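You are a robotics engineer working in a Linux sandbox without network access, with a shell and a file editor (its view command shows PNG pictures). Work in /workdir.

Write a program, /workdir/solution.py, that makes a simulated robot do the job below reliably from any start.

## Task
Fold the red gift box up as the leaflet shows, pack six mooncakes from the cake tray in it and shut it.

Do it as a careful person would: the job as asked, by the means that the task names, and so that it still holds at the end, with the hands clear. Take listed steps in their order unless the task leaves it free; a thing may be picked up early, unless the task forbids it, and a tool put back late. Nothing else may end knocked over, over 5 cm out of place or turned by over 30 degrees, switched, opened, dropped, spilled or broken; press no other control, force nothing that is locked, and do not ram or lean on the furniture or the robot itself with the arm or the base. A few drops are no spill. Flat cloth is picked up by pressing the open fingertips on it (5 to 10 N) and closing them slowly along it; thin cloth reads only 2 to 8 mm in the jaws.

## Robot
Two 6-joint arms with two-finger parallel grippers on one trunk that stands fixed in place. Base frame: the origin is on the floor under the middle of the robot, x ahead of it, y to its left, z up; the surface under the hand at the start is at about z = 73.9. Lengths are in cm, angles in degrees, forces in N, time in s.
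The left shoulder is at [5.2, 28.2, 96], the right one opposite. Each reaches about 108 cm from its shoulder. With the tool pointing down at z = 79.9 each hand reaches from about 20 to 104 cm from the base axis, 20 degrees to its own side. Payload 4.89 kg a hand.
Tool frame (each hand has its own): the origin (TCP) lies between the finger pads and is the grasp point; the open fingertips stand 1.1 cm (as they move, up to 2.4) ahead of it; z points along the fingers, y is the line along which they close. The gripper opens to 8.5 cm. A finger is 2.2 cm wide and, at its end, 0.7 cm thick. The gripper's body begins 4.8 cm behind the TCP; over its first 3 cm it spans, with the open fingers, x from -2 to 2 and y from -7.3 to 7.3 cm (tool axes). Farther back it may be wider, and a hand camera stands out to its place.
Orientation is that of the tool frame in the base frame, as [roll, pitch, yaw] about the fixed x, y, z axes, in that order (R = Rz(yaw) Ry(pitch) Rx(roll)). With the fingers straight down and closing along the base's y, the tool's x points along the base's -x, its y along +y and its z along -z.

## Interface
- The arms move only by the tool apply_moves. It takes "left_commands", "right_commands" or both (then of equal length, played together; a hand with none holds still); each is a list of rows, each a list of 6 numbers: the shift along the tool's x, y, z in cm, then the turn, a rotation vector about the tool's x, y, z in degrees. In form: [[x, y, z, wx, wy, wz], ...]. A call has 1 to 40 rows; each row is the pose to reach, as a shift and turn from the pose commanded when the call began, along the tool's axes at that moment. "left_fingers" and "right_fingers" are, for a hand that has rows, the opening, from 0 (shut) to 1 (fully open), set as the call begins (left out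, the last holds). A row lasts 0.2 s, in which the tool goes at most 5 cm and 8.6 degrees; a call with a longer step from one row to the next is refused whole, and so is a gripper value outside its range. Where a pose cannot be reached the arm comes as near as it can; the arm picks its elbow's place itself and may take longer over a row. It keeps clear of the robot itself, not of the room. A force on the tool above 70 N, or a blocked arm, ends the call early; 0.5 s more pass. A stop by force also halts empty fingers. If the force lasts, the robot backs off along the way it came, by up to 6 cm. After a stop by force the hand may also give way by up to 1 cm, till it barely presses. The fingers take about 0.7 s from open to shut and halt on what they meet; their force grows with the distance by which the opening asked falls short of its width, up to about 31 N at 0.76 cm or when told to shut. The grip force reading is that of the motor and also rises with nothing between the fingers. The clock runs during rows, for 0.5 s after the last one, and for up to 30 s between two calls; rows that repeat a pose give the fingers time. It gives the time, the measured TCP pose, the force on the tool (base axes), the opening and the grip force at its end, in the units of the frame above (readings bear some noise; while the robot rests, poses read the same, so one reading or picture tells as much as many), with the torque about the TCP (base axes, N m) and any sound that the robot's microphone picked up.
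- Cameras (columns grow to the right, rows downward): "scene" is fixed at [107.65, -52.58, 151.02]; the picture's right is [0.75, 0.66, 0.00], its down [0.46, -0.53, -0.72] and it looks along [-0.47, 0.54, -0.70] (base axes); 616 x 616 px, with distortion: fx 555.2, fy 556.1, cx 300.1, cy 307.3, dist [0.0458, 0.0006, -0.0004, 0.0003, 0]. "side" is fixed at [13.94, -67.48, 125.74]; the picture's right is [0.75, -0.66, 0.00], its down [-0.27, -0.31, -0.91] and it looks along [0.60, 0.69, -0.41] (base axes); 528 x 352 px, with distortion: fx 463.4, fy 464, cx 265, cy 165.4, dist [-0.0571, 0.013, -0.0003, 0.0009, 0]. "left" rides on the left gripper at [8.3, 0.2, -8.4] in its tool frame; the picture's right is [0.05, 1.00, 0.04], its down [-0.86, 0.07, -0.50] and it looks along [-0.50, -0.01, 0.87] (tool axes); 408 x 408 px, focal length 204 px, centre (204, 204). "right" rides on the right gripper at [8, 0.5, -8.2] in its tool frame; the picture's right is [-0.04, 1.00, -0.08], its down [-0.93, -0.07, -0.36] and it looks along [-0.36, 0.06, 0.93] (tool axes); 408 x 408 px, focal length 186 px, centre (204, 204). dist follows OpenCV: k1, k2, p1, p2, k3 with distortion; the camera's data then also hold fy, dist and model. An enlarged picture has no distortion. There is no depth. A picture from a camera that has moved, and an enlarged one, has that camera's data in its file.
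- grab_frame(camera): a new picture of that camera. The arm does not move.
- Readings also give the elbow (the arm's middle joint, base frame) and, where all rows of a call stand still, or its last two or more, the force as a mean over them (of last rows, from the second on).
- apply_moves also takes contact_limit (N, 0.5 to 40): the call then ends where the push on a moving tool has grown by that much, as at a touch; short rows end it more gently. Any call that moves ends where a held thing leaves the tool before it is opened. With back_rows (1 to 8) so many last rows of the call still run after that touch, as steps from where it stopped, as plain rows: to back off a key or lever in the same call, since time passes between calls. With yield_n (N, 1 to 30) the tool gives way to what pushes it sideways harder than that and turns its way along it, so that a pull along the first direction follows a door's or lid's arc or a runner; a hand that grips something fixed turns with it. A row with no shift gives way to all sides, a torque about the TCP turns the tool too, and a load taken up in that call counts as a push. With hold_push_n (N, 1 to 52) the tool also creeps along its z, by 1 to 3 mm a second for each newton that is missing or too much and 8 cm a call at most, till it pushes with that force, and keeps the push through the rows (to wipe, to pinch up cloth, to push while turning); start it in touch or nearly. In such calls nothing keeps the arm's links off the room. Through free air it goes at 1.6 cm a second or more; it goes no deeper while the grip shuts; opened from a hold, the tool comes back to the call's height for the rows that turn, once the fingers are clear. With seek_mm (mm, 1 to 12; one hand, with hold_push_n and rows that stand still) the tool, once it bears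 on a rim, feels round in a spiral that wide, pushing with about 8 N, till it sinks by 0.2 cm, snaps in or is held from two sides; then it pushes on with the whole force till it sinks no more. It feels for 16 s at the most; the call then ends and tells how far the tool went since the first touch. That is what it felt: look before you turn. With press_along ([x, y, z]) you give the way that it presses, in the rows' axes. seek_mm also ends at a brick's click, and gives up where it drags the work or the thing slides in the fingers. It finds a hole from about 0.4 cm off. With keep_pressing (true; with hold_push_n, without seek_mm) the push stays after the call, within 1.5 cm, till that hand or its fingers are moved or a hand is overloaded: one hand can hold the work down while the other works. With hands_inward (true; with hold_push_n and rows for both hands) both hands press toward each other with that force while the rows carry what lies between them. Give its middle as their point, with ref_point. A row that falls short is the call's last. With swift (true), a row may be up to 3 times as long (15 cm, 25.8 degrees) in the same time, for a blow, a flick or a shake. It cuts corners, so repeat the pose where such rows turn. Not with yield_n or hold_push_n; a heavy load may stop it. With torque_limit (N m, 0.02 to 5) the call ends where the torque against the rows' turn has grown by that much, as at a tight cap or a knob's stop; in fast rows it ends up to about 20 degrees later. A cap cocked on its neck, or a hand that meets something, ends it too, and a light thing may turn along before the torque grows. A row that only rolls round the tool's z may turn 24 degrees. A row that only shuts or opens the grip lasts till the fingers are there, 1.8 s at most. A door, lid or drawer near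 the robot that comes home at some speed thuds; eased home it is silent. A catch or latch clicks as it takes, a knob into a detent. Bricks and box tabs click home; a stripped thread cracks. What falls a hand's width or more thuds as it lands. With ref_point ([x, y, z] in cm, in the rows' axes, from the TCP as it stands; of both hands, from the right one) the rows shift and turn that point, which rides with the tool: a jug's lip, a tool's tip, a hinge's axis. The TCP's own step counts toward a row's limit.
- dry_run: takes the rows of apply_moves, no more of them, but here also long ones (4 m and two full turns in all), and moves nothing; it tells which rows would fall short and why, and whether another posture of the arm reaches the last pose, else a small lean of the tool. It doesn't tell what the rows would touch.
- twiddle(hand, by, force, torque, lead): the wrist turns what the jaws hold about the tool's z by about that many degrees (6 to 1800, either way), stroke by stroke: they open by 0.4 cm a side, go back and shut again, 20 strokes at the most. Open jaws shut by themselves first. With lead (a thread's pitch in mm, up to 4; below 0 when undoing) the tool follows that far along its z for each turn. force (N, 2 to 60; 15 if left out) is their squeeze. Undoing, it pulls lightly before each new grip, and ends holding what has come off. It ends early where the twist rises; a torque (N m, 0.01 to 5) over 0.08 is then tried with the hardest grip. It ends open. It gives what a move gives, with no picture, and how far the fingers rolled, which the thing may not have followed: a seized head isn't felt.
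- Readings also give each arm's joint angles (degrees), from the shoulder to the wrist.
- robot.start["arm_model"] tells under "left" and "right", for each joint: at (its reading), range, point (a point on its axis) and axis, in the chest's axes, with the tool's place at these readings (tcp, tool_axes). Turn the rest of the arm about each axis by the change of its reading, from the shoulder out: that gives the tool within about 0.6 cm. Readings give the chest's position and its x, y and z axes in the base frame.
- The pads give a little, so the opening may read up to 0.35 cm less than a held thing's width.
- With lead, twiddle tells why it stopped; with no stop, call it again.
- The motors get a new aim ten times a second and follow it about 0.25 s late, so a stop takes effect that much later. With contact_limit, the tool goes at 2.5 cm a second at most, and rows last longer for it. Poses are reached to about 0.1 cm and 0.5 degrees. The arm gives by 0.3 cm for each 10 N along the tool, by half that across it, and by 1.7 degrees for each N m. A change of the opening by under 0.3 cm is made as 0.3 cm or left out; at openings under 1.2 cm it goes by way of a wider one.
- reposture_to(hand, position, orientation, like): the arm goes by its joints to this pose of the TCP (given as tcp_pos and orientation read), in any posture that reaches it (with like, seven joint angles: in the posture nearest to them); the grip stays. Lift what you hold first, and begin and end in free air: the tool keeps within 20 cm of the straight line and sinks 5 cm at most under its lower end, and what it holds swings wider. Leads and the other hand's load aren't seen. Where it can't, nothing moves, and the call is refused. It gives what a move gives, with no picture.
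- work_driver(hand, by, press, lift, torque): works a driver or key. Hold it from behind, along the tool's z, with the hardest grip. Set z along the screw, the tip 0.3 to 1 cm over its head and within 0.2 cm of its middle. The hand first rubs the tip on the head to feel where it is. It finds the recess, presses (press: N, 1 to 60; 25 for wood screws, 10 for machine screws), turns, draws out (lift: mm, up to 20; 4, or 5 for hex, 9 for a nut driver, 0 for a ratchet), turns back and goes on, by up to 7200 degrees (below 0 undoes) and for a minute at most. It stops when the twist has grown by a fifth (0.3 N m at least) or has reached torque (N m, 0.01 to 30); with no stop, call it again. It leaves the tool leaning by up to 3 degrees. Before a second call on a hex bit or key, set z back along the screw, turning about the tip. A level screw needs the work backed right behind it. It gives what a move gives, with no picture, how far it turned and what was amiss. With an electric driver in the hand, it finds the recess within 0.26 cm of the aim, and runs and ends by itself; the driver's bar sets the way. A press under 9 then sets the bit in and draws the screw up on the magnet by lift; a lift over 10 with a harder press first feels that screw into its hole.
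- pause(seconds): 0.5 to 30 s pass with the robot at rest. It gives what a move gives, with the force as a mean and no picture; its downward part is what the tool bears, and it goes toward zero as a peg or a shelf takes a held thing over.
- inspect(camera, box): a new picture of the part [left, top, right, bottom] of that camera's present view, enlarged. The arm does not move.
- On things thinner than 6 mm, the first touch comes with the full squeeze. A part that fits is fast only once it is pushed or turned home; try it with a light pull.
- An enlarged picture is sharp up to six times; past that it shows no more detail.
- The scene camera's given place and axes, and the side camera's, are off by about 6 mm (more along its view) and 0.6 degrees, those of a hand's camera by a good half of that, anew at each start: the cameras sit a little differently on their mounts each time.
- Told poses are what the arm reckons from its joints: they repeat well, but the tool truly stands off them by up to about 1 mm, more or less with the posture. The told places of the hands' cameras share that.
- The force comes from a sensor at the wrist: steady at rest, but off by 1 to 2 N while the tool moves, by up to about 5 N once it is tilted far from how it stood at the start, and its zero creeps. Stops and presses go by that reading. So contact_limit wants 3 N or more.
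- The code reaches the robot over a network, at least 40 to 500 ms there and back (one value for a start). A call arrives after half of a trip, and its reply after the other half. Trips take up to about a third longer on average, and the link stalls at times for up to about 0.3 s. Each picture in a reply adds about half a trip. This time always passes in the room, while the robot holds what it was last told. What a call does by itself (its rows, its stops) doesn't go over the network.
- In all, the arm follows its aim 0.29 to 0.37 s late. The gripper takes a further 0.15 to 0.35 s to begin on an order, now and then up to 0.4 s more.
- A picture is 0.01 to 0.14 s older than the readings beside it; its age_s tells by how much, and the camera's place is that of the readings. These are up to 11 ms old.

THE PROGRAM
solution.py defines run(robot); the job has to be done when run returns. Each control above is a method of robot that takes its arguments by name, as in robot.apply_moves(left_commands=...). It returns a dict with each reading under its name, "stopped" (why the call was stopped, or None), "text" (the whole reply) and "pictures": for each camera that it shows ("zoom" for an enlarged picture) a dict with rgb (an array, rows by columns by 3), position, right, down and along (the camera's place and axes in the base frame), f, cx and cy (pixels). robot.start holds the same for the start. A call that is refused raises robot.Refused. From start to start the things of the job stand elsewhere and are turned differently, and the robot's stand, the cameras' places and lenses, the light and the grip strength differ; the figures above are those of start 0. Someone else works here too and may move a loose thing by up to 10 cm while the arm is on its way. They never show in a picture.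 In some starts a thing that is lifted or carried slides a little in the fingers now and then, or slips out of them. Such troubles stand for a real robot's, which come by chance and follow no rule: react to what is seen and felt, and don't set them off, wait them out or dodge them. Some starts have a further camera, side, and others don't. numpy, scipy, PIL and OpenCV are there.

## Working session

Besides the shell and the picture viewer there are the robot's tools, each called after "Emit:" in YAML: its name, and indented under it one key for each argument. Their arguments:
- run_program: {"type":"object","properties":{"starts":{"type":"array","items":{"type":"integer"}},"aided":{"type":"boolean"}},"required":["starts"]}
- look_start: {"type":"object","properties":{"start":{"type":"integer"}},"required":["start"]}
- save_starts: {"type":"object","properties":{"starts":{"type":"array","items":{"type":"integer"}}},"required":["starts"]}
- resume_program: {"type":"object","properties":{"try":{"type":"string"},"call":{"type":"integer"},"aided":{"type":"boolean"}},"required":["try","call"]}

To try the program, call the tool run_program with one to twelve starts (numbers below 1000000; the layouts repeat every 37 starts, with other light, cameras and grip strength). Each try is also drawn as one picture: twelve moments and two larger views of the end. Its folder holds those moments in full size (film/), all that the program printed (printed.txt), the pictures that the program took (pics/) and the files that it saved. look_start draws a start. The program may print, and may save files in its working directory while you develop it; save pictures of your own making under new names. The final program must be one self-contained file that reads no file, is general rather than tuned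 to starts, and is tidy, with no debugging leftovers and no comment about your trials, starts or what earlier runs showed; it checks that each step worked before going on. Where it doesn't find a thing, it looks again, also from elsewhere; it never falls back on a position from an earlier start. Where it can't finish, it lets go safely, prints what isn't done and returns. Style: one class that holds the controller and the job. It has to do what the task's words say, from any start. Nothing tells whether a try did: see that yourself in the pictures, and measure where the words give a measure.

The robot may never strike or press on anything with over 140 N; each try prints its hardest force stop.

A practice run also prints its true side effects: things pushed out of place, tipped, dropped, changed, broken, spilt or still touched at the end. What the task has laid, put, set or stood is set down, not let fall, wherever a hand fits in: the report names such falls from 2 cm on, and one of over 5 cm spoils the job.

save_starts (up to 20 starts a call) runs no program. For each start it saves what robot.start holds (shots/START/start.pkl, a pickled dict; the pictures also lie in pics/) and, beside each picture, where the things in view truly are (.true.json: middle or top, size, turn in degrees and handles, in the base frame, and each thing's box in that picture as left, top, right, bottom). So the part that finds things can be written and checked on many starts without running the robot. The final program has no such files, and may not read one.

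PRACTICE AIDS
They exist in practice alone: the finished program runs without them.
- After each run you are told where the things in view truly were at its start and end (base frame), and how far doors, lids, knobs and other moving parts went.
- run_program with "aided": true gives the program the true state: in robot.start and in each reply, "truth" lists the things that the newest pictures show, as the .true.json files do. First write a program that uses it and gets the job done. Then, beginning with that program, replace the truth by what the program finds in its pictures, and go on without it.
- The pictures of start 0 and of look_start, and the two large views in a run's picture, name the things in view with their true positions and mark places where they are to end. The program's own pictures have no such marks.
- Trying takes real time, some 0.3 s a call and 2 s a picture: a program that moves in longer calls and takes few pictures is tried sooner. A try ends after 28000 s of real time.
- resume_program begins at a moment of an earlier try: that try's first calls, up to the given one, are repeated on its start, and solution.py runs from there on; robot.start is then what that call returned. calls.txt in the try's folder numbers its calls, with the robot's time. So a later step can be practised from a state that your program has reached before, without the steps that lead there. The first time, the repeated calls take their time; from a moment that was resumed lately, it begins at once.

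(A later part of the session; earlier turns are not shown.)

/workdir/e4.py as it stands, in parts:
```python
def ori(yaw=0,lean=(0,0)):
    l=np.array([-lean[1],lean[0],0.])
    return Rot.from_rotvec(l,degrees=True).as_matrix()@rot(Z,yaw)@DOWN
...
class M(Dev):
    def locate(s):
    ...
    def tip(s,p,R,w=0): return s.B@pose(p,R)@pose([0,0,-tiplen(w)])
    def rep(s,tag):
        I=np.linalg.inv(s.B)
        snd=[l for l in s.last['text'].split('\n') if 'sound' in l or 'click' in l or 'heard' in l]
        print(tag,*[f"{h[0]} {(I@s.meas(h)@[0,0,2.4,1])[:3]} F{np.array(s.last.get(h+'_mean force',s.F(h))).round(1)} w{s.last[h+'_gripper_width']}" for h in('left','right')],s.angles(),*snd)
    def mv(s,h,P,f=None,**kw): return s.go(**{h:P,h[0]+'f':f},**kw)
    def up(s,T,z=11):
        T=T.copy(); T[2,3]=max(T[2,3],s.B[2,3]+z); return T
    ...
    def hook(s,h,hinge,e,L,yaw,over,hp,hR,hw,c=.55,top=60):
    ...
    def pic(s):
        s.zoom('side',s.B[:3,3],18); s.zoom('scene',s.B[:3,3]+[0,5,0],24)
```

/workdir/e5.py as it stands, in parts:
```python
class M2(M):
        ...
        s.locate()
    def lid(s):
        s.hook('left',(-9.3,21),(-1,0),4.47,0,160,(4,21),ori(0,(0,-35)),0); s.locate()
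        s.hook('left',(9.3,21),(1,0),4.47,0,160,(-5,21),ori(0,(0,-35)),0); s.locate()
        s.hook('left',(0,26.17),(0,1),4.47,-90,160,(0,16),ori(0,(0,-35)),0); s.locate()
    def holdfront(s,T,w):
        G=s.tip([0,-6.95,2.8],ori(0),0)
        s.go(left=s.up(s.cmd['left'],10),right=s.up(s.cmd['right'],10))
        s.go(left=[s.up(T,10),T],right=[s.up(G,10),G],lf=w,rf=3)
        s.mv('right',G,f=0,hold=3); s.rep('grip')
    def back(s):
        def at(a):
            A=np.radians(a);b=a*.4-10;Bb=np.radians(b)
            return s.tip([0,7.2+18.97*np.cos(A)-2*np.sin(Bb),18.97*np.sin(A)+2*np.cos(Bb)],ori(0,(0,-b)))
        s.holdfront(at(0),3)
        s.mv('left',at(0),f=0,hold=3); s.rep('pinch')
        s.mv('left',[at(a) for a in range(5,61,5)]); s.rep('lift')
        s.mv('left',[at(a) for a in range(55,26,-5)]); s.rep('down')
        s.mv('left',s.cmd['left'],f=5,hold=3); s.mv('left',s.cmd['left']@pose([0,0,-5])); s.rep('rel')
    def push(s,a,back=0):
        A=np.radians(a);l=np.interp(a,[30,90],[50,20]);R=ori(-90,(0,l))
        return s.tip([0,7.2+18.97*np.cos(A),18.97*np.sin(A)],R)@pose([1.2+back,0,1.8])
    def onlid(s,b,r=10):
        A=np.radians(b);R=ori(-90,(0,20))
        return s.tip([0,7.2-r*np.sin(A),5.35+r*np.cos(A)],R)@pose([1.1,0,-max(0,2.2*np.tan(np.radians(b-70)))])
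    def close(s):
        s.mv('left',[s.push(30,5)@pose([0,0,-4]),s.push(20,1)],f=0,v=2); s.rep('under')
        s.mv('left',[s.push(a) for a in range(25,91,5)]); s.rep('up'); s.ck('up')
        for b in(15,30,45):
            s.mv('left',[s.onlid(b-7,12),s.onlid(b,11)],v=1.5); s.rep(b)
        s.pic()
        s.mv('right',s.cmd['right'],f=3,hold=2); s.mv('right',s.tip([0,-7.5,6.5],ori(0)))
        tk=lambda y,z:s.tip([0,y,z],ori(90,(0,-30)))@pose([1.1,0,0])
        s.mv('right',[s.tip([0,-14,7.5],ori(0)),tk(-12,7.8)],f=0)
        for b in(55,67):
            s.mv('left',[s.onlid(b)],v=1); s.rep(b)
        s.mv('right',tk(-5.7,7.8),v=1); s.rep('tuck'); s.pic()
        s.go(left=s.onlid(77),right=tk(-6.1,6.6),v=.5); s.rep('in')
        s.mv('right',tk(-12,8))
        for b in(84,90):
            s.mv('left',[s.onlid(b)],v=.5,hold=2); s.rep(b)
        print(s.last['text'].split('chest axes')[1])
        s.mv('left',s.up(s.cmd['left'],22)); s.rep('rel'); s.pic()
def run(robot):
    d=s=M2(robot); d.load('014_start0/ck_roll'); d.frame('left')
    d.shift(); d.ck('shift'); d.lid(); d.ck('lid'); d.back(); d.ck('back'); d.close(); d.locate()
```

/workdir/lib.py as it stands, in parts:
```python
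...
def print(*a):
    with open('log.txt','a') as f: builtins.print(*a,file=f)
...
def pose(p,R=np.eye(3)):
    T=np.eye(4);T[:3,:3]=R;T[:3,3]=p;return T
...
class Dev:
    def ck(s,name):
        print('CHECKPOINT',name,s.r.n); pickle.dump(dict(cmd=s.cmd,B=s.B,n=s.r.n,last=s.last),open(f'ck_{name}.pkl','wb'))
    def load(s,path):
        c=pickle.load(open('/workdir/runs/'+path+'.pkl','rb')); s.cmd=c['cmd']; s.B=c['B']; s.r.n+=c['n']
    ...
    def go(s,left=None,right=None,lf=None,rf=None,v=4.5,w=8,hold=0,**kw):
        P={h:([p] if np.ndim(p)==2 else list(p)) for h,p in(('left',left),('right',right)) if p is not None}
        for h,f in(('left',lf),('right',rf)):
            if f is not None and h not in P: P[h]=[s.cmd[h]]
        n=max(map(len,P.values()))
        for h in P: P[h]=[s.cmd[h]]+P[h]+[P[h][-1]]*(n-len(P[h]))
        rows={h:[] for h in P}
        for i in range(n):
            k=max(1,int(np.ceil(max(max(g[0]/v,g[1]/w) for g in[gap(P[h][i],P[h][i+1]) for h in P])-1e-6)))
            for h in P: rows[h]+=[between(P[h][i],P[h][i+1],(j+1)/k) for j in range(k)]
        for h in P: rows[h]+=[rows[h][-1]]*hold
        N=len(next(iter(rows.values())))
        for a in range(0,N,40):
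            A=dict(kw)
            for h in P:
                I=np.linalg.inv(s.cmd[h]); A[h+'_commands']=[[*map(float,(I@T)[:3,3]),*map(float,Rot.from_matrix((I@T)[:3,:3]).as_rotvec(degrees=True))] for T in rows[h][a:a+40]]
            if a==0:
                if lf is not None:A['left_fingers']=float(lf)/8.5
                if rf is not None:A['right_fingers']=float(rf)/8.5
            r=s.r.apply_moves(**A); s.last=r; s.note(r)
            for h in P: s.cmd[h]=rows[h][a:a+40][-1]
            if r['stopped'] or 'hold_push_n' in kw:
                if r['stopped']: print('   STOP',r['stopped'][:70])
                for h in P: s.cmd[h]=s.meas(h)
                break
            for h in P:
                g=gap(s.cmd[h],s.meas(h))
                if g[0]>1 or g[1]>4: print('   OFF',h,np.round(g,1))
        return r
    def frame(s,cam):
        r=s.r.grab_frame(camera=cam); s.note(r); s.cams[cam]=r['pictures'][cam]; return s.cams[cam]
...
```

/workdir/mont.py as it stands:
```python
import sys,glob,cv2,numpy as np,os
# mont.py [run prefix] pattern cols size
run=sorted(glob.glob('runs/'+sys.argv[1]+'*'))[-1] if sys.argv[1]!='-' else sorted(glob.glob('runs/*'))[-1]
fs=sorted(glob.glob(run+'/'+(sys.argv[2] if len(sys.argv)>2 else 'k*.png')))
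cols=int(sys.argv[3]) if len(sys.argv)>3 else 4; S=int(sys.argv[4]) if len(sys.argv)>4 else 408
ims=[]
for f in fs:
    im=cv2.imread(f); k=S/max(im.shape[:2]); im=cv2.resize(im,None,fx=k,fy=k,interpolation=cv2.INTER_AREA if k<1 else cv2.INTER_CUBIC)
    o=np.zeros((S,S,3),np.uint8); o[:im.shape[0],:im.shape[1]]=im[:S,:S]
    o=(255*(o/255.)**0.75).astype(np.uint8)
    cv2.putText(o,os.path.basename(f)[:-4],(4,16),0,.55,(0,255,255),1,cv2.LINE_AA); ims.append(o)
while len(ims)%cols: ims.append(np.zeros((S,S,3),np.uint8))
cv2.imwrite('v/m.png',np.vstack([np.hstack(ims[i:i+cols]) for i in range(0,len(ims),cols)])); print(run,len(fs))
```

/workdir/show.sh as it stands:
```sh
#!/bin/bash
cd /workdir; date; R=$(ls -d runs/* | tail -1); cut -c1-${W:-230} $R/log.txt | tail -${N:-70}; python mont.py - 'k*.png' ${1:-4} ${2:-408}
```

```bash
cd /workdir && N=60 ./show.sh 3 500 | sed 's/box \[/[/; s/fw=90 iw=94//; s/wt=85//; s/[lr]fe=90//g'
```

```text
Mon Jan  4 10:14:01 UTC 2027
locate (68.2+5.47j) 3.2 [68.2, 5.5, 74.0] 3.0 0 fw=90 iw=93  ls=89 rbe=92  rs=90 wt=86
CHECKPOINT shift 93
hold l [-15.46  21.15   0.89] F[ 0.  -0.1 -0.2] w0.0 r [ 4.02 21.03  0.32] F[-4.3 -2.7 14.5] w0.0 [68.2, 5.5, 74.0] 3.0 0 lbe=92 rbe=92 rs=90
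push l [-14.56  21.14   0.01] F[-8.7 -1.1  4.9] w0.0 r [ 4.25 21.05  0.31] F[ 3.1  0.5 13. ] w0.0 [68.4, 5.5, 74.0] 3.0 0 lbe=92 llw=1 rbe=92 rs=90
arc l [-12.56  21.14   3.66] F[-2.8  0.4  0.6] w0.0 r [ 4.28 21.06  0.31] F[ 3.5  0.5 13. ] w0.0 [68.4, 5.5, 74.0] 3.0 0 lbe=92 llw=57 rbe=92 rs=89
over l [-6.87 21.1   1.57] F[-1.1  0.1  1.3] w0.0 r [ 4.28 21.06  0.31] F[ 3.3  0.5 13.4] w0.0 [68.4, 5.5, 74.0] 3.0 0 lbe=92 llw=156 rbe=92 rs=89
rel l [-12.33  21.09   3.56] F[-0.4 -0.5 -0.7] w0.0 r [ 4.28 21.06  0.31] F[ 3.3  0.3 13.3] w0.0 [68.4, 5.5, 74.0] 3.0 0 lbe=92 llw=82 rbe=92 rs=89
locate (68.4+5.5j) 3.0 [68.4, 5.5, 74.0] 3.0 0 lbe=92 llw=82 rbe=92 rs=89
   STOP stopped in row 5 (right hand): the force on the tool passed its limit 
   STOP stopped in row 23 (right hand): the arm was blocked (hand on the other
hold l [-4.14 21.15  6.5 ] F[-1.4  1.3 -0.8] w0.0 r [-2.43 20.5   3.68] F[ 1.1 -0.5  1.9] w0.0 [68.4, 5.5, 74.0] 3.0 0 lbe=92 llw=82 ls=89 rbe=92
   STOP stopped in row 23 (left hand): the force on the tool passed its limit 
push l [-1.95 20.53  5.23] F[-0.6 -0.1 -0.3] w0.0 r [-0.8  19.99  2.85] F[ 0.8 -0.8  1.3] w0.0 [68.4, 5.5, 74.0] 3.0 0 lbe=92 llw=82 ls=89 rbe=92
   STOP stopped in row 3 (left hand): the force on the tool passed its limit a
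arc l [ 1.43 19.83  3.85] F[-33.3 -11.2   5.5] w0.0 r [ 2.02 18.94  1.27] F[36.   9.8 -6.2] w0.2 [68.4, 5.5, 74.0] 3.0 0 lbe=92 llw=82 rbe=92 rs=89
   STOP stopped in row 6 (right hand): the force on the tool passed its limit 
over l [ 1.69 19.59  4.19] F[-1.6 -0.4  1.2] w0.0 r [ 2.2  18.65  1.47] F[2.  0.6 0.7] w0.09 [68.4, 5.5, 74.0] 3.0 0 lbe=92 llw=82 rbe=92 rs=89
   STOP stopped in row 5 (left hand): the force on the tool passed its limit a
rel l [ 2.9  19.43  3.37] F[-2.8 -0.9  1.4] w0.0 r [ 3.14 18.29  0.69] F[1.1 1.1 2.9] w0.09 [68.6, 5.7, 74.0] 2.0 0 lbe=92 llw=82 rbe=92 rs=89
locate (68.54+5.7j) 2.4 [68.6, 5.7, 74.0] 2.0 0 lbe=92 llw=82 rbe=92 rs=89
   OFF right [ 7.9 13.5]
   OFF right [ 6.3 13.3]
   STOP stopped in row 5 (right hand): the force on the tool passed its limit 
hold l [-0.3  32.26  0.79] F[-0.3  0.1  0.6] w0.0 r [ 5.52 13.1   1.05] F[-1.5  1.2  3.1] w0.0 [68.6, 5.7, 74.0] 2.0 0 lbe=92 llw=82 l=-1 rbe=101 rs=92
push l [-0.29 31.26 -0.01] F[-1.2  1.8  2.8] w0.0 r [ 5.67 13.14  1.21] F[-0.4  0.1  1.1] w0.0 [68.7, 5.1, 74.0] 3.0 0 lbe=92 llw=82 rbe=96 rs=92
arc l [-0.24 29.31  3.56] F[0.  0.2 0.3] w0.0 r [ 5.68 13.14  1.21] F[-0.1  0.2  0.8] w0.0 [68.7, 5.1, 74.0] 3.0 0 lbe=92 llw=82 rbe=96 rs=92
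over l [-0.23 23.7   1.4 ] F[-0.7 -0.3 -0.2] w0.0 r [ 5.68 13.14  1.21] F[-0.4  0.5  0.9] w0.0 [68.7, 5.1, 74.0] 3.0 0 lbe=92 llw=82 rbe=96 rs=92
rel l [-0.23 29.24  3.45] F[ 0.3 -1.1  0.6] w0.0 r [ 5.68 13.15  1.21] F[-0.3  0.3  1.1] w0.0 [68.7, 5.1, 74.0] 3.0 0 lbe=92 llw=82 rbe=96 rs=91
locate (68.72+5.11j) 2.8 [68.7, 5.1, 74.0] 3.0 0 lbe=92 llw=82 rbe=96 rs=91
CHECKPOINT lid 117
grip l [-0.24 26.42  1.93] F[-0.6 -1.4  0.1] w2.99 r [ 0.03 -6.84  2.25] F[-0.2 -0.   0.1] w0.65 [68.8, 5.3, 74.3] 2.0 2 fw=90 iw=92  llw=82 l=-1  wt=88
pinch l [-0.24 26.42  1.93] F[-0.6 -1.4  0.1] w0.0 r [ 0.04 -6.83  2.25] F[-0.3 -0.   0.1] w0.65 [68.8, 5.3, 74.3] 2.0 2 fw=90 iw=92  llw=82 l=-1  wt=88
lift l [ 0.1  16.15 18.31] F[0.4 0.8 0. ] w0.0 r [ 0.03 -6.84  2.25] F[-0.4  0.2  0.7] w0.65 [68.8, 5.3, 74.3] 2.0 2 fw=90 iw=92  ls=89 rbe=92  rs=91 wt=88
down l [-0.04 23.51 11.48] F[-0.6 -0.1  0.1] w0.0 r [ 0.04 -6.83  2.25] F[-0.7  0.1 -0.1] w0.65 [68.8, 5.3, 74.3] 2.0 2 fw=90 iw=92  ls=89 l=-1  rs=91 wt=88
rel l [ 0.01 23.36 16.43] F[-0.6 -0.5 -0.5] w5.0 r [ 0.03 -6.84  2.25] F[-0.2 -0.1 -0.4] w0.65 [68.8, 5.3, 74.3] 2.0 2 fw=90 iw=92  ls=89 rbe=92  rs=91 wt=88
CHECKPOINT back 125
under l [-0.2  25.04  3.63] F[-2.9 -2.5  0.7] w0.0 r [ 0.04 -6.84  2.25] F[-0.6  0.2 -0.3] w0.65 [68.8, 5.3, 74.3] 2.0 2 fw=90 iw=92  llw=82 l=-1  wt=88
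up l [ 0.21  7.66 16.82] F[-1.5 -1.3  0.1] w0.0 r [ 0.04 -6.84  2.25] F[-0.3  0.3  0.1] w0.65 [68.8, 5.3, 74.3] 2.0 2 fw=90 iw=92  ls=89 rbe=92  rs=91 wt=88
CHECKPOINT up 127
15 l [ 0.19  5.32 15.59] F[-1.6 -0.7  0.6] w0.0 r [ 0.04 -6.84  2.25] F[-0.6  0.1 -0.2] w0.65 [68.8, 5.3, 74.3] 2.0 2 fw=90 iw=92  ls=89 rbe=92  rs=91 wt=88
30 l [ 0.17  2.66 14.47] F[-1.4 -1.5  0.2] w0.0 r [ 0.04 -6.84  2.25] F[-0.7  0.1  0.1] w0.65 [68.8, 5.3, 74.3] 2.0 2 fw=90 iw=92  ls=89 rbe=92  rs=91 wt=88
45 l [ 0.17  0.38 12.69] F[-1.2 -1.4  0.8] w0.0 r [ 0.04 -6.84  2.25] F[-0.4  0.   0.1] w0.65 [68.8, 5.3, 74.3] 2.0 2 fw=90 iw=92  ls=89 rbe=92  rs=91 wt=88
55 l [ 0.14 -0.05 10.68] F[-1.  -2.2 -0.3] w0.0 r [ -0.   -13.03   6.49] F[-0.4  0.   0.7] w0.0 [68.8, 5.2, 74.0] 2.0 0 fw=90 iw=91 lbe=92  rbe=92  wt=88
67 l [ 0.11 -0.99  8.82] F[-1.1 -1.3  0.5] w0.0 r [ -0.   -13.03   6.48] F[-0.4  0.1  0.8] w0.0 [68.8, 5.2, 74.0] 2.0 0 fw=90 iw=91  ls=89  rs=91 wt=88
tuck l [ 0.1  -0.99  8.83] F[-1.4 -1.5  0.8] w0.0 r [ 0.04 -6.77  6.68] F[ 0.2 -0.4  0.8] w0.0 [68.8, 5.2, 74.0] 2.0 0 fw=90 iw=91  ls=89 rbe=92  rs=91 wt=88
in l [ 0.1  -1.46  7.41] F[-0.7 -1.1  0.8] w0.0 r [ 0.04 -7.14  5.49] F[-0.1 -0.2  1. ] w0.0 [68.8, 5.2, 74.0] 2.0 0 fw=90 iw=91  ls=89 rbe=92  rs=91 wt=88
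84 l [ 0.07 -1.61  6.47] F[-1.4 -1.6  0.8] w0.0 r [ -0.03 -13.02   6.69] F[ 0.  -0.   0.7] w0.0 [68.8, 5.2, 74.0] 2.0 0 fw=90 iw=91  ls=89 rbe=92  rs=91 wt=88
90 l [ 0.09 -1.59  5.67] F[-1.6 -1.8  0.4] w0.0 r [ -0.03 -13.02   6.69] F[ 0.  -0.   0.7] w0.0 [68.8, 5.2, 74.0] 2.0 0 fw=90 iw=91  ls=89 rbe=92  rs=91 wt=88
: [[1.0, 0.0, 0.0], [0.0, 1.0, 0.0], [0.0, 0.0, 1.0]]
stops so far: 7, the hardest at 111 N
rel l [ 0.3  -1.51 19.65] F[-1.3 -1.3  0.1] w0.0 r [ -0.03 -13.01   6.69] F[0.  0.  0.7] w0.0 [68.8, 5.2, 74.0] 2.0 0 fw=90 iw=91  ls=89  rs=91 wt=88
locate (68.8+5.2j) 2.3 [68.8, 5.2, 74.0] 2.0 0 fw=90 iw=91  ls=89  rs=91 wt=88
runs/015_start0 6
```

View /workdir/v/m.png

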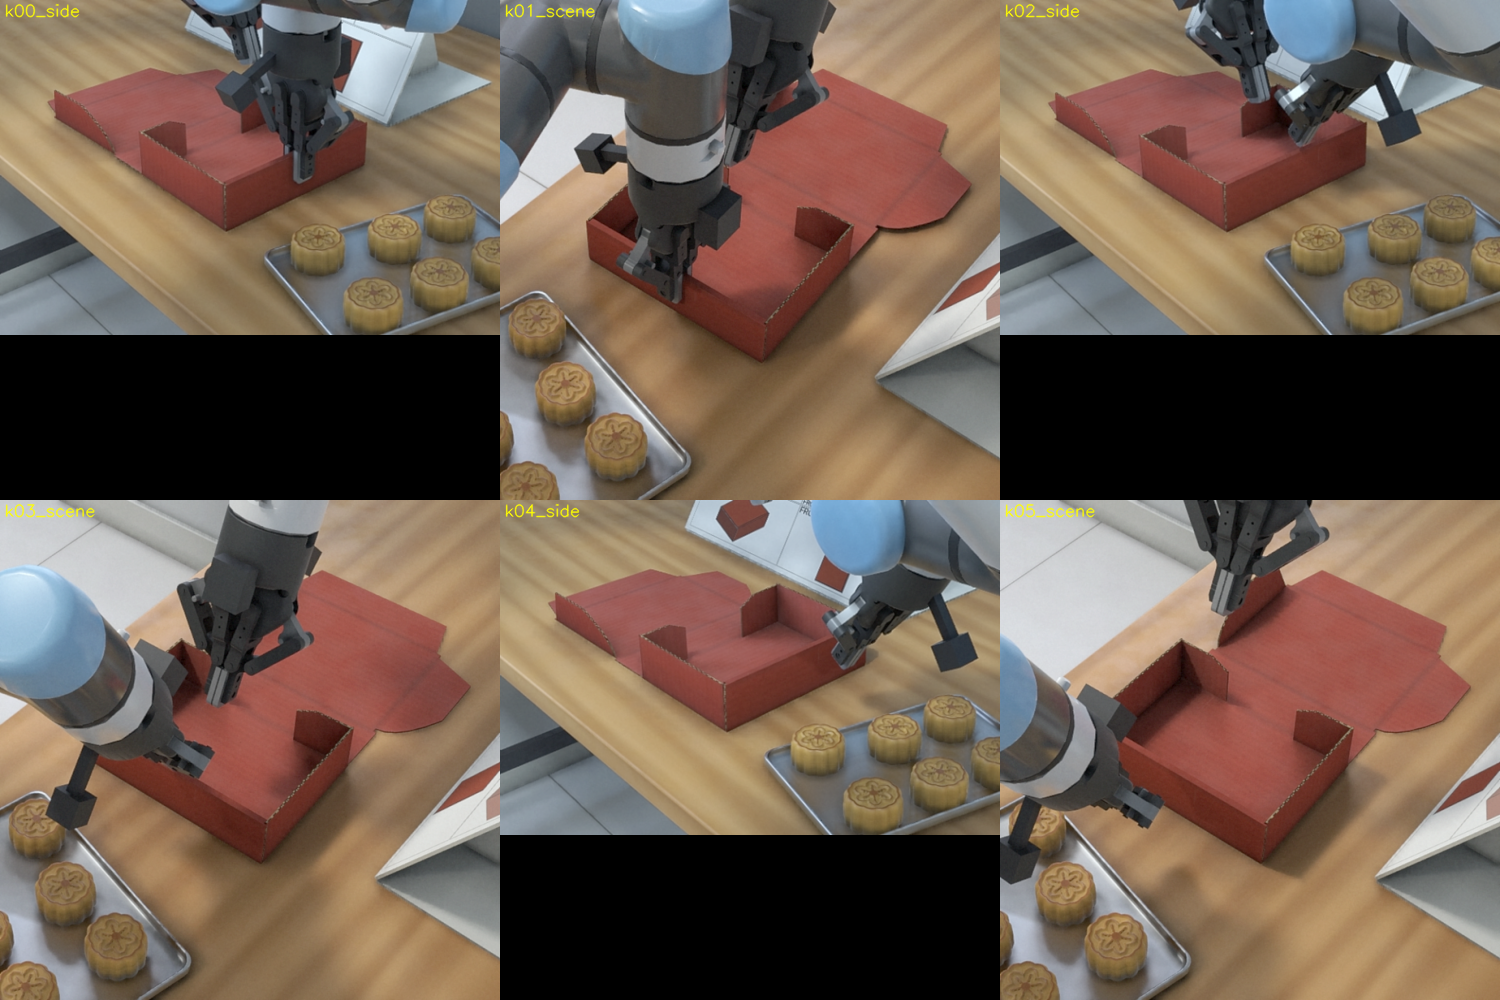

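```bash
cd /workdir && python - <<'E'
s=open('e5.py').read()
a=s.index("    def lid(s):"); b=s.index("    def holdfront")
s=s[:a]+'''    def part(s,x,y):
        s.go(left=s.up(s.cmd['left'],12),right=s.up(s.cmd['right'],12))
        s.mv('right',s.tip([0,3,10],ori(0,(0,-35))))
        s.mv('left',s.tip([x,y,10],ori(0)))
    def lid(s):
        s.part(15,21)
        s.hook('left',(9.3,21),(1,0),4.47,0,160,(-4,21),ori(0,(0,-35)),0); s.locate()
        s.part(0,32)
        s.hook('left',(0,26.17),(0,1),4.47,-90,160,(0,17),ori(0,(0,-35)),0); s.locate()
'''+s[b:]
s=s[:s.index('def run')]+'''def run(robot):
    d=s=M2(robot); d.r.n+=101; d.locate()
    d.lid(); d.ck('lid'); d.back(); d.ck('back'); d.close(); d.locate()
'''
s=s.replace("G=s.tip([0,-6.95,2.8],ori(0),0)","G=s.tip([0,-6.95,2.4],ori(0),0)")
open('e5.py','w').write(s)
s=open('lib.py').read()
s=s.replace("if r['stopped']: print('   STOP',r['stopped'][:70])","if r['stopped']: print('   STOP',r['stopped'][:170])\n                if r['stopped'] and ('limit and' in r['stopped'] or 'blocked' in r['stopped']) and 'contact_limit' not in kw: raise SystemExit")
open('lib.py','w').write(s)
E
sed -n 99,103p runs/015_start0/calls.txt; cat lib.py e4.py e5.py > solution.py
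```

```text
99 185.6 s apply_moves
100 187.8 s apply_moves
101 188.0 s grab_frame
102 189.5 s apply_moves
103 191.0 s apply_moves
```

Emit:
resume_program:
  try: "015_start0"
  call: 101
  aided: true

```text
start 0: the program ran to its end; ended at 296 s after 55 calls; force stops 0; side effects: none; picture: runs/016_start0/film.png
truly, at the start (base frame, cm): red gift box middle [67.4, 15.2, 74.0], turned 3.0 degrees; mooncake middle [66.9, -23.0, 75.7], turned -58.0 degrees; red gift box inside top [67.4, 15.3, 74.1], turned 3.0 degrees; mooncake middle [73.3, -24.4, 75.7], turned -155.0 degrees; mooncake middle [62.5, -12.3, 75.7], turned 74.0 degrees; mooncake middle [60.5, -21.4, 75.7], turned 23.0 degrees; mooncake middle [75.4, -16.6, 75.7], turned -60.0 degrees; mooncake middle [69.0, -15.6, 75.7], turned 54.0 degrees; red gift box back wall middle [67.0, 25.0, 74.0], turned to -0.0 degrees (shut 90.0, open 0.0); red gift box right back ear middle [79.1, 25.5, 74.0], turned to 0.0 degrees (shut 90.0, open 0.0); red gift box lid middle [66.5, 34.4, 74.0], turned to 0.0 degrees (shut 90.0, open 0.0); red gift box right lid wing middle [77.7, 35.3, 74.0], turned to 0.0 degrees (shut 90.0, open 0.0); red gift box right side middle [79.6, 15.8, 74.0], turned to 0.0 degrees (shut 90.0, open 0.0); gift box leaflet middle [95.3, 24.3, 87.2], turned -89.0 degrees; red gift box left back ear middle [54.8, 24.4, 74.0], turned to 0.0 degrees (shut 90.0, open 0.0); red gift box left lid wing middle [55.3, 34.3, 74.0], turned to 0.0 degrees (shut 90.0, open 0.0)
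truly, at the end (base frame, cm): red gift box middle [68.4, 5.5, 74.0], turned 3.0 degrees; mooncake middle [66.9, -23.0, 75.7], turned -58.0 degrees; red gift box inside top [68.4, 5.6, 74.1], turned 3.0 degrees; mooncake middle [73.3, -24.4, 75.7], turned -155.0 degrees; mooncake middle [62.5, -12.3, 75.7], turned 74.0 degrees; mooncake middle [60.5, -21.4, 75.7], turned 23.0 degrees; mooncake middle [75.4, -16.6, 75.7], turned -60.0 degrees; mooncake middle [69.0, -15.6, 75.7], turned 54.0 degrees; red gift box wall top middle [68.7, -1.4, 79.3], turned to 86.9 degrees (shut 90.0, open 0.0); red gift box front wall middle [68.7, -1.7, 76.7], turned to 90.0 degrees (shut 90.0, open 0.0); red gift box inner wall middle [68.7, -1.2, 76.7], turned to 92.2 degrees (shut 90.0, open 0.0); red gift box left front ear middle [62.0, -1.8, 76.7], turned to 89.6 degrees (shut 90.0, open 0.0); cake tray middle [68.2, -18.2, 74.5], turned -103.0 degrees; red gift box left side middle [58.7, 5.0, 76.6], turned to 89.1 degrees (shut 90.0, open 0.0); red gift box right side middle [78.0, 6.0, 76.6], turned to 89.1 degrees (shut 90.0, open 0.0); red gift box right back ear middle [74.9, 12.8, 76.7], turned to 91.5 degrees (shut 90.0, open 0.0)
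truly, parts that move: red gift box back wall turns from 90 (shut) to 0 (open) degrees: -0 at the start, -0.1 to -0 on the way, -0 at the end; red gift box right back ear turns from 90 (shut) to 0 (open) degrees: 0 at the start, 0 to 91.7 on the way, 91.5 at the end; red gift box lid turns from 90 (shut) to 0 (open) degrees: 0 at the start, -1.5 to 74.3 on the way, 74.3 at the end; red gift box right lid wing turns from 90 (shut) to 0 (open) degrees: 0 at the start, 0 to 157.9 on the way, 82.7 at the end; red gift box right side turns from 90 (shut) to 0 (open) degrees: 0 at the start, 0 to 90 on the way, 89.1 at the end; red gift box left back ear turns from 90 (shut) to 0 (open) degrees: 0 at the start, 0 to 91.6 on the way, 91.5 at the end; red gift box left lid wing turns from 90 (shut) to 0 (open) degrees: 0 at the start, 0 to 156.5 on the way, 81.7 at the end; red gift box wall top turns from 90 (shut) to 0 (open) degrees: 85.1 at the start, 85.1 to 87 on the way, 86.9 at the end
```

```bash
cd /workdir && N=60 ./show.sh 3 500 | sed -E 's/box \[/[/; s/(fw|iw|wt|[lr]fe)=[0-9]+ ?//g'
```

```text
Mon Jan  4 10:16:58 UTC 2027
locate (68.4+5.5j) 3.0 [68.4, 5.5, 74.0] 3.0 0 lbe=92 llw=82 rbe=92 rs=89
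hold l [15.49 21.12  0.86] F[-0.5 -0.5  0.4] w0.0 r [-4.28 20.98  0.3 ] F[-7.7 -4.4 30.7] w0.0 [68.4, 5.5, 74.0] 3.0 0 lbe=92 llw=82 rbe=92
push l [14.76 21.13  0.15] F[11.3  0.6 -0.7] w0.0 r [-4.27 20.98  0.3 ] F[-7.8 -4.5 31.1] w0.0 [68.4, 5.5, 74.0] 3.0 0 lbe=92 llw=82 rbe=92 rlw=3
arc l [12.55 21.13  3.71] F[ 2.3 -0.4  0.2] w0.0 r [-4.28 20.98  0.3 ] F[-7.4 -4.3 30.7] w0.0 [68.4, 5.5, 74.0] 3.0 0 lbe=92 llw=82 rbe=92 rlw=61
over l [ 6.93 21.1   1.56] F[ 0.7 -0.9  0.9] w0.0 r [-4.28 20.98  0.3 ] F[-7.3 -4.3 30.8] w0.0 [68.4, 5.5, 74.0] 3.0 0 lbe=92 llw=82 ls=89 rbe=92 rlw=158
rel l [12.45 21.11  3.52] F[-0.6  0.2 -0.3] w0.0 r [-4.27 20.98  0.3 ] F[-7.3 -4.3 30.9] w0.0 [68.4, 5.5, 74.0] 3.0 0 lbe=92 llw=82 rbe=92 rlw=83
locate (68.39+5.51j) 3.1 [68.4, 5.5, 74.0] 3.0 0 lbe=92 llw=82 rbe=92 rlw=83
hold l [-0.04 32.41  0.88] F[-0.9 -0.7 -0.3] w0.0 r [-0.32 16.97  0.28] F[-7.8 -4.  29.4] w0.0 [68.4, 5.5, 74.0] 3.0 0 lbe=92 llw=82 ls=89 rbe=92 rlw=83
push l [-0.06 31.67 -0.01] F[-1.3  8.4  0.8] w0.0 r [-0.31 16.97  0.28] F[-7.7 -4.3 29.4] w0.0 [68.4, 5.5, 74.0] 3.0 0 lbe=92 llw=82 ls=89 lf=1 rbe=92 rlw=83
arc l [-0.02 29.59  3.71] F[-1.7  3.4  1.6] w0.0 r [-0.31 16.97  0.28] F[-7.5 -4.1 29. ] w0.0 [68.4, 5.5, 74.0] 3.0 0 lbe=92 llw=82 ls=89 lf=59 rbe=92 rlw=83
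over l [ 0.04 23.84  1.46] F[-1.2  0.2  1.8] w0.0 r [-0.31 16.97  0.28] F[-7.2 -3.9 29.2] w0.0 [68.4, 5.5, 74.0] 3.0 0 lbe=92 llw=82 ls=89 lf=159 rbe=92 rlw=83
rel l [ 0.04 29.34  3.44] F[-0.7 -0.7 -0.6] w0.0 r [-0.3  16.97  0.28] F[-7.5 -3.9 29.3] w0.0 [68.4, 5.5, 74.0] 3.0 0 lbe=92 llw=82 ls=89 lf=86 rbe=92 rlw=83
locate (68.39+5.51j) 3.0 [68.4, 5.5, 74.0] 3.0 0 lbe=92 llw=82 ls=89 lf=86 rbe=92 rlw=83
CHECKPOINT lid 124
grip l [ 0.07 26.65  1.94] F[-0.6 -0.9  0.4] w2.99 r [-0.25 -6.92  1.9 ] F[-0.4 -0.  -0.3] w0.65 [68.4, 5.6, 74.1] 3.0 0 ls=89 lf=86 rs=89 
pinch l [ 0.02 26.57  1.96] F[-0.8 -2.6  1.2] w0.2 r [-0.26 -6.9   1.88] F[-0.2  1.2 -0.2] w0.65 [68.4, 5.6, 74.1] 3.0 0 ls=89 lf=80 rlw=83 
lift l [ 0.01 16.3  18.27] F[-0.3  1.5  0. ] w0.2 r [-0.23 -6.96  1.89] F[ 0.  -0.9  0.6] w0.65 [68.4, 5.6, 74.1] 3.0 0 ls=89 l=11 lf=42 rs=89 
down l [ 0.04 23.58 11.49] F[-0.9 -0.9 -0.4] w0.2 r [-0.24 -6.92  1.9 ] F[ 0.4  0.2 -0.1] w0.65 [68.4, 5.6, 74.1] 3.0 0 ls=89 l=3 lf=61 rs=89 
rel l [ 0.07 23.48 16.46] F[-0.6 -0.5 -0.4] w5.03 r [-0.24 -6.94  1.9 ] F[-0.5 -0.1  0.1] w0.65 [68.4, 5.6, 74.1] 3.0 0 lbe=92 ls=89 lf=68 rs=89 
CHECKPOINT back 132
under l [ 0.13 25.56  3.75] F[-2.9  8.   2.6] w0.0 r [-0.19 -7.26  1.92] F[-0.4 -8.8  1.1] w0.65 [68.5, 5.2, 74.1] 3.0 0 ls=89 l=-2 lf=121 rs=89 
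up l [ 0.13  7.75 16.9 ] F[-0.8 -0.5  0.7] w0.0 r [-0.28 -6.95  1.87] F[ 0.2 -0.5 -0.5] w0.65 [68.4, 5.5, 74.1] 3.0 0 ls=89 l=64 lf=87 rs=89 
CHECKPOINT up 134
15 l [ 0.14  5.79 16.15] F[-4.   8.2 12.7] w0.0 r [-0.28 -7.12  1.84] F[ 0.8 -4.8 -0.5] w0.65 [68.4, 5.4, 74.0] 3.0 0 ls=89 l=74 lf=86 rs=89 
30 l [ 0.12  2.79 14.42] F[-1.3 -1.3 -0.4] w0.0 r [-0.28 -6.95  1.9 ] F[-0.5 -0.2  0.2] w0.65 [68.4, 5.5, 74.1] 3.0 0 lbe=92 ls=89 rbe=92 rs=89 heard: click, click
45 l [ 0.11  0.59 12.72] F[-1.  -1.7  0.5] w0.0 r [-0.27 -6.95  1.89] F[-0.7 -0.3 -0.1] w0.65 [68.4, 5.6, 74.1] 3.0 0 lbe=92 ls=89 rbe=92 rs=89 
55 l [ 0.17  0.16 10.68] F[-1.4 -1.5  0.7] w0.0 r [ -0.16 -12.89   6.8 ] F[0.  0.3 0.9] w0.0 [68.4, 5.5, 74.0] 3.0 0 lbe=92 rbe=92 rs=89 
67 l [ 0.15 -0.89  8.85] F[-1.4 -1.2  0.2] w0.0 r [ -0.16 -12.89   6.8 ] F[-0.1  0.1  1. ] w0.0 [68.4, 5.5, 74.0] 3.0 0 lbe=92 ls=89 rbe=92 rs=89 
tuck l [ 0.14 -0.88  8.84] F[-1.4 -1.3  0.1] w0.0 r [-0.23 -6.6   6.69] F[-0.2 -0.3  1. ] w0.0 [68.4, 5.5, 74.0] 3.0 0 lbe=92 ls=89 rbe=92 rs=89 
in l [ 0.12 -1.33  7.44] F[-1.8 -0.9 -0.5] w0.0 r [-0.19 -7.02  5.57] F[-0.3  0.   1.4] w0.0 [68.4, 5.5, 74.0] 3.0 0 lbe=92 ls=89 rbe=92 rs=89 
84 l [ 0.15 -1.42  6.53] F[-2.  -1.6  0.2] w0.0 r [ -0.19 -12.91   6.97] F[-0.3 -0.2  0.8] w0.0 [68.4, 5.5, 74.0] 3.0 0 lbe=92 ls=89 rbe=92 rs=89 
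90 l [ 0.16 -1.42  5.65] F[-1.2 -1.6  0.2] w0.0 r [ -0.19 -12.9    6.97] F[-0.3 -0.2  0.8] w0.0 [68.4, 5.5, 74.0] 3.0 0 lbe=92 ls=89 rbe=92 rs=89 
: [[1.0, 0.0, 0.0], [0.0, 1.0, 0.0], [0.0, 0.0, 1.0]]
rel l [ 0.13 -1.41 19.69] F[-0.8 -0.9  0.1] w0.0 r [ -0.2  -12.9    6.97] F[-0.4 -0.2  0.9] w0.0 [68.4, 5.5, 74.0] 3.0 0 ls=89 rbe=92 rs=89 
locate (68.38+5.5j) 2.9 [68.4, 5.5, 74.0] 3.0 0 ls=89 rbe=92 rs=89 
runs/016_start0 6
```

View /workdir/v/m.png

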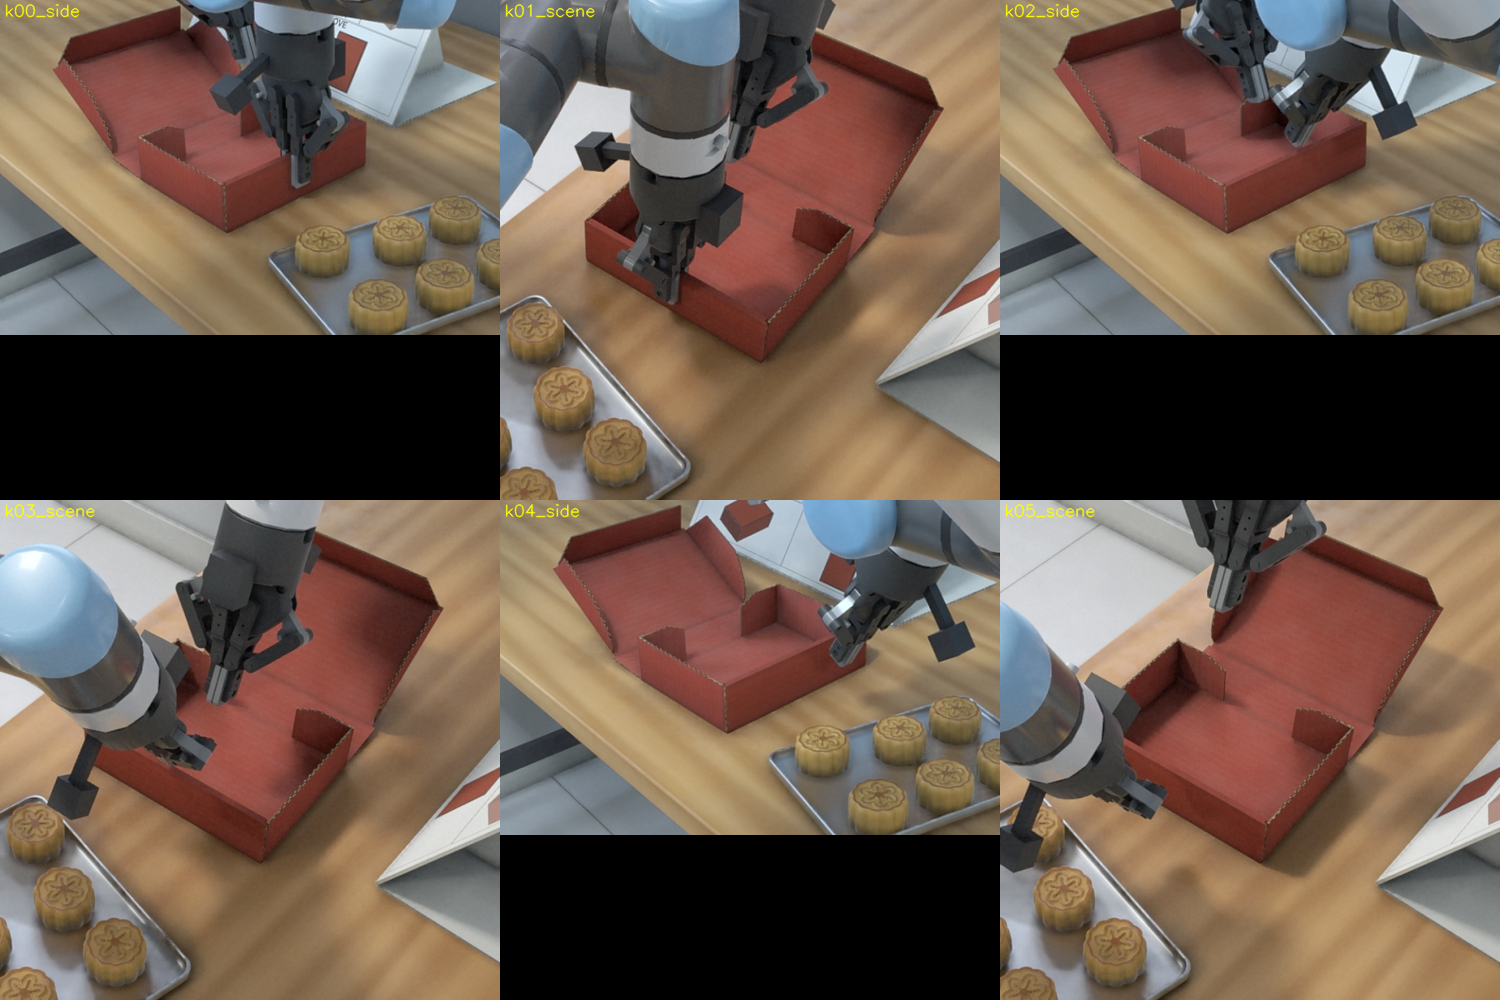

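```bash
cd /workdir && python - <<'E'
s=open('e5.py').read()
a=s.index("    def back(s):"); b=s.index("    def onlid")
s=s[:a]+'''    def push(s,a,c=0):
        A=np.radians(a);R=ori(-90,(0,min(a,30)));r=19.05-c
        return s.tip([0,7.2+r*np.cos(A),r*np.sin(A)],R)@pose([1.1,0,np.interp(a,[0,30,60],[0,0.2,1.5])])
    def back(s):
        s.holdfront(s.push(0,-1.2)@pose([0,0,-1]),0); s.frame('side')
        s.mv('left',[s.push(0,-1.2),s.push(0,.45)],v=.4); s.rep('push')
        for b in(20,45,70,90):
            s.mv('left',[s.push(a,np.interp(a,[15,40],[.45,0])) for a in range(b-20,b+1,4)]); s.rep(b)
        s.ck('up')
        s.mv('left',[s.push(a) for a in range(85,24,-5)]); s.frame('side'); s.rep('down')
'''+s[b:]
a=s.index("    def onlid"); b=s.index("        s.mv('right',s.cmd['right'],f=3,hold=2); s.mv('right',s.tip([0,-7.5")
s=s[:a]+'''    def onlid(s,b,r=10):
        A=np.radians(b);R=ori(-90,(0,30))
        return s.tip([0,7.2-r*np.sin(A),5.35+r*np.cos(A)],R)@pose([1.1,0,-max(0,2.2*np.tan(np.radians(b-60)))])
    def close(s):
        s.mv('left',[s.push(a) for a in range(25,86,5)]+[s.onlid(0,11.5),s.onlid(0,7)],v=2); s.rep('up')
        for b in(15,30,45):
            s.mv('left',[s.onlid(b-7,7+(b-7)/25),s.onlid(b,7+b/25)],v=1.5); s.rep(b)
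        s.pic()
'''+s[b:]
s=s.replace("s.mv('left',[s.onlid(b)],v=1)","s.mv('left',[s.onlid(b,7+b/23)],v=1)")
s=s[:s.index('def run')]+'''def run(robot):
    d=s=M2(robot); d.load('016_start0/ck_lid')
    d.back(); d.ck('back'); d.close(); d.locate()
'''
open('e5.py','w').write(s)
E
cat lib.py e4.py e5.py > solution.py
```

```text
(no output)
```

Emit:
resume_program:
  try: "016_start0"
  call: 124
  aided: true

```text
start 0: the program ran to its end; ended at 293 s after 33 calls; force stops 0; side effects: none; picture: runs/017_start0/film.png
truly, at the start (base frame, cm): red gift box middle [67.4, 15.2, 74.0], turned 3.0 degrees; mooncake middle [66.9, -23.0, 75.7], turned -58.0 degrees; red gift box inside top [67.4, 15.3, 74.1], turned 3.0 degrees; mooncake middle [73.3, -24.4, 75.7], turned -155.0 degrees; mooncake middle [62.5, -12.3, 75.7], turned 74.0 degrees; mooncake middle [60.5, -21.4, 75.7], turned 23.0 degrees; mooncake middle [75.4, -16.6, 75.7], turned -60.0 degrees; mooncake middle [69.0, -15.6, 75.7], turned 54.0 degrees; red gift box back wall middle [67.0, 25.0, 74.0], turned to -0.0 degrees (shut 90.0, open 0.0); red gift box right back ear middle [79.1, 25.5, 74.0], turned to 0.0 degrees (shut 90.0, open 0.0); red gift box lid middle [66.5, 34.4, 74.0], turned to 0.0 degrees (shut 90.0, open 0.0); red gift box right lid wing middle [77.7, 35.3, 74.0], turned to 0.0 degrees (shut 90.0, open 0.0); red gift box right side middle [79.6, 15.8, 74.0], turned to 0.0 degrees (shut 90.0, open 0.0); gift box leaflet middle [95.3, 24.3, 87.2], turned -89.0 degrees; red gift box left back ear middle [54.8, 24.4, 74.0], turned to 0.0 degrees (shut 90.0, open 0.0); red gift box left lid wing middle [55.3, 34.3, 74.0], turned to 0.0 degrees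 (shut 90.0, open 0.0)
truly, at the end (base frame, cm): red gift box middle [68.4, 5.6, 74.0], turned 3.0 degrees; mooncake middle [66.9, -23.0, 75.7], turned -58.0 degrees; red gift box inside top [68.4, 5.7, 74.1], turned 3.0 degrees; mooncake middle [73.3, -24.4, 75.7], turned -155.0 degrees; mooncake middle [62.5, -12.3, 75.7], turned 74.0 degrees; mooncake middle [60.5, -21.4, 75.7], turned 23.0 degrees; mooncake middle [75.4, -16.6, 75.7], turned -60.0 degrees; mooncake middle [69.0, -15.6, 75.7], turned 54.0 degrees; red gift box wall top middle [68.8, -1.4, 79.3], turned to 87.1 degrees (shut 90.0, open 0.0); red gift box front wall middle [68.8, -1.7, 76.7], turned to 89.5 degrees (shut 90.0, open 0.0); red gift box inner wall middle [68.7, -1.1, 76.7], turned to 92.1 degrees (shut 90.0, open 0.0); cake tray middle [68.2, -18.2, 74.5], turned -103.0 degrees; red gift box left side middle [58.8, 5.1, 76.6], turned to 89.1 degrees (shut 90.0, open 0.0); red gift box right side middle [78.0, 6.1, 76.6], turned to 89.1 degrees (shut 90.0, open 0.0); red gift box right back ear middle [74.9, 12.8, 76.7], turned to 91.5 degrees (shut 90.0, open 0.0); red gift box left back ear middle [61.2, 12.1, 76.7], turned to 91.6 degrees (shut 90.0, open 0.0)
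truly, parts that move: red gift box back wall turns from 90 (shut) to 0 (open) degrees: -0 at the start, -0 to 3 on the way, 2.2 at the end; red gift box right back ear turns from 90 (shut) to 0 (open) degrees: 0 at the start, 0 to 91.6 on the way, 91.5 at the end; red gift box lid turns from 90 (shut) to 0 (open) degrees: 0 at the start, 0 to 54.6 on the way, 14.4 at the end; red gift box right lid wing turns from 90 (shut) to 0 (open) degrees: 0 at the start, 0 to 157.9 on the way, 82.7 at the end; red gift box right side turns from 90 (shut) to 0 (open) degrees: 0 at the start, 0 to 89.3 on the way, 89.1 at the end; red gift box left back ear turns from 90 (shut) to 0 (open) degrees: 0 at the start, 0 to 91.6 on the way, 91.6 at the end; red gift box left lid wing turns from 90 (shut) to 0 (open) degrees: 0 at the start, 0 to 81.7 on the way, 81.7 at the end; red gift box lid flap turns from 90 (shut) to 0 (open) degrees: 0 at the start, 0 to 159.3 on the way, 86.3 at the end
```

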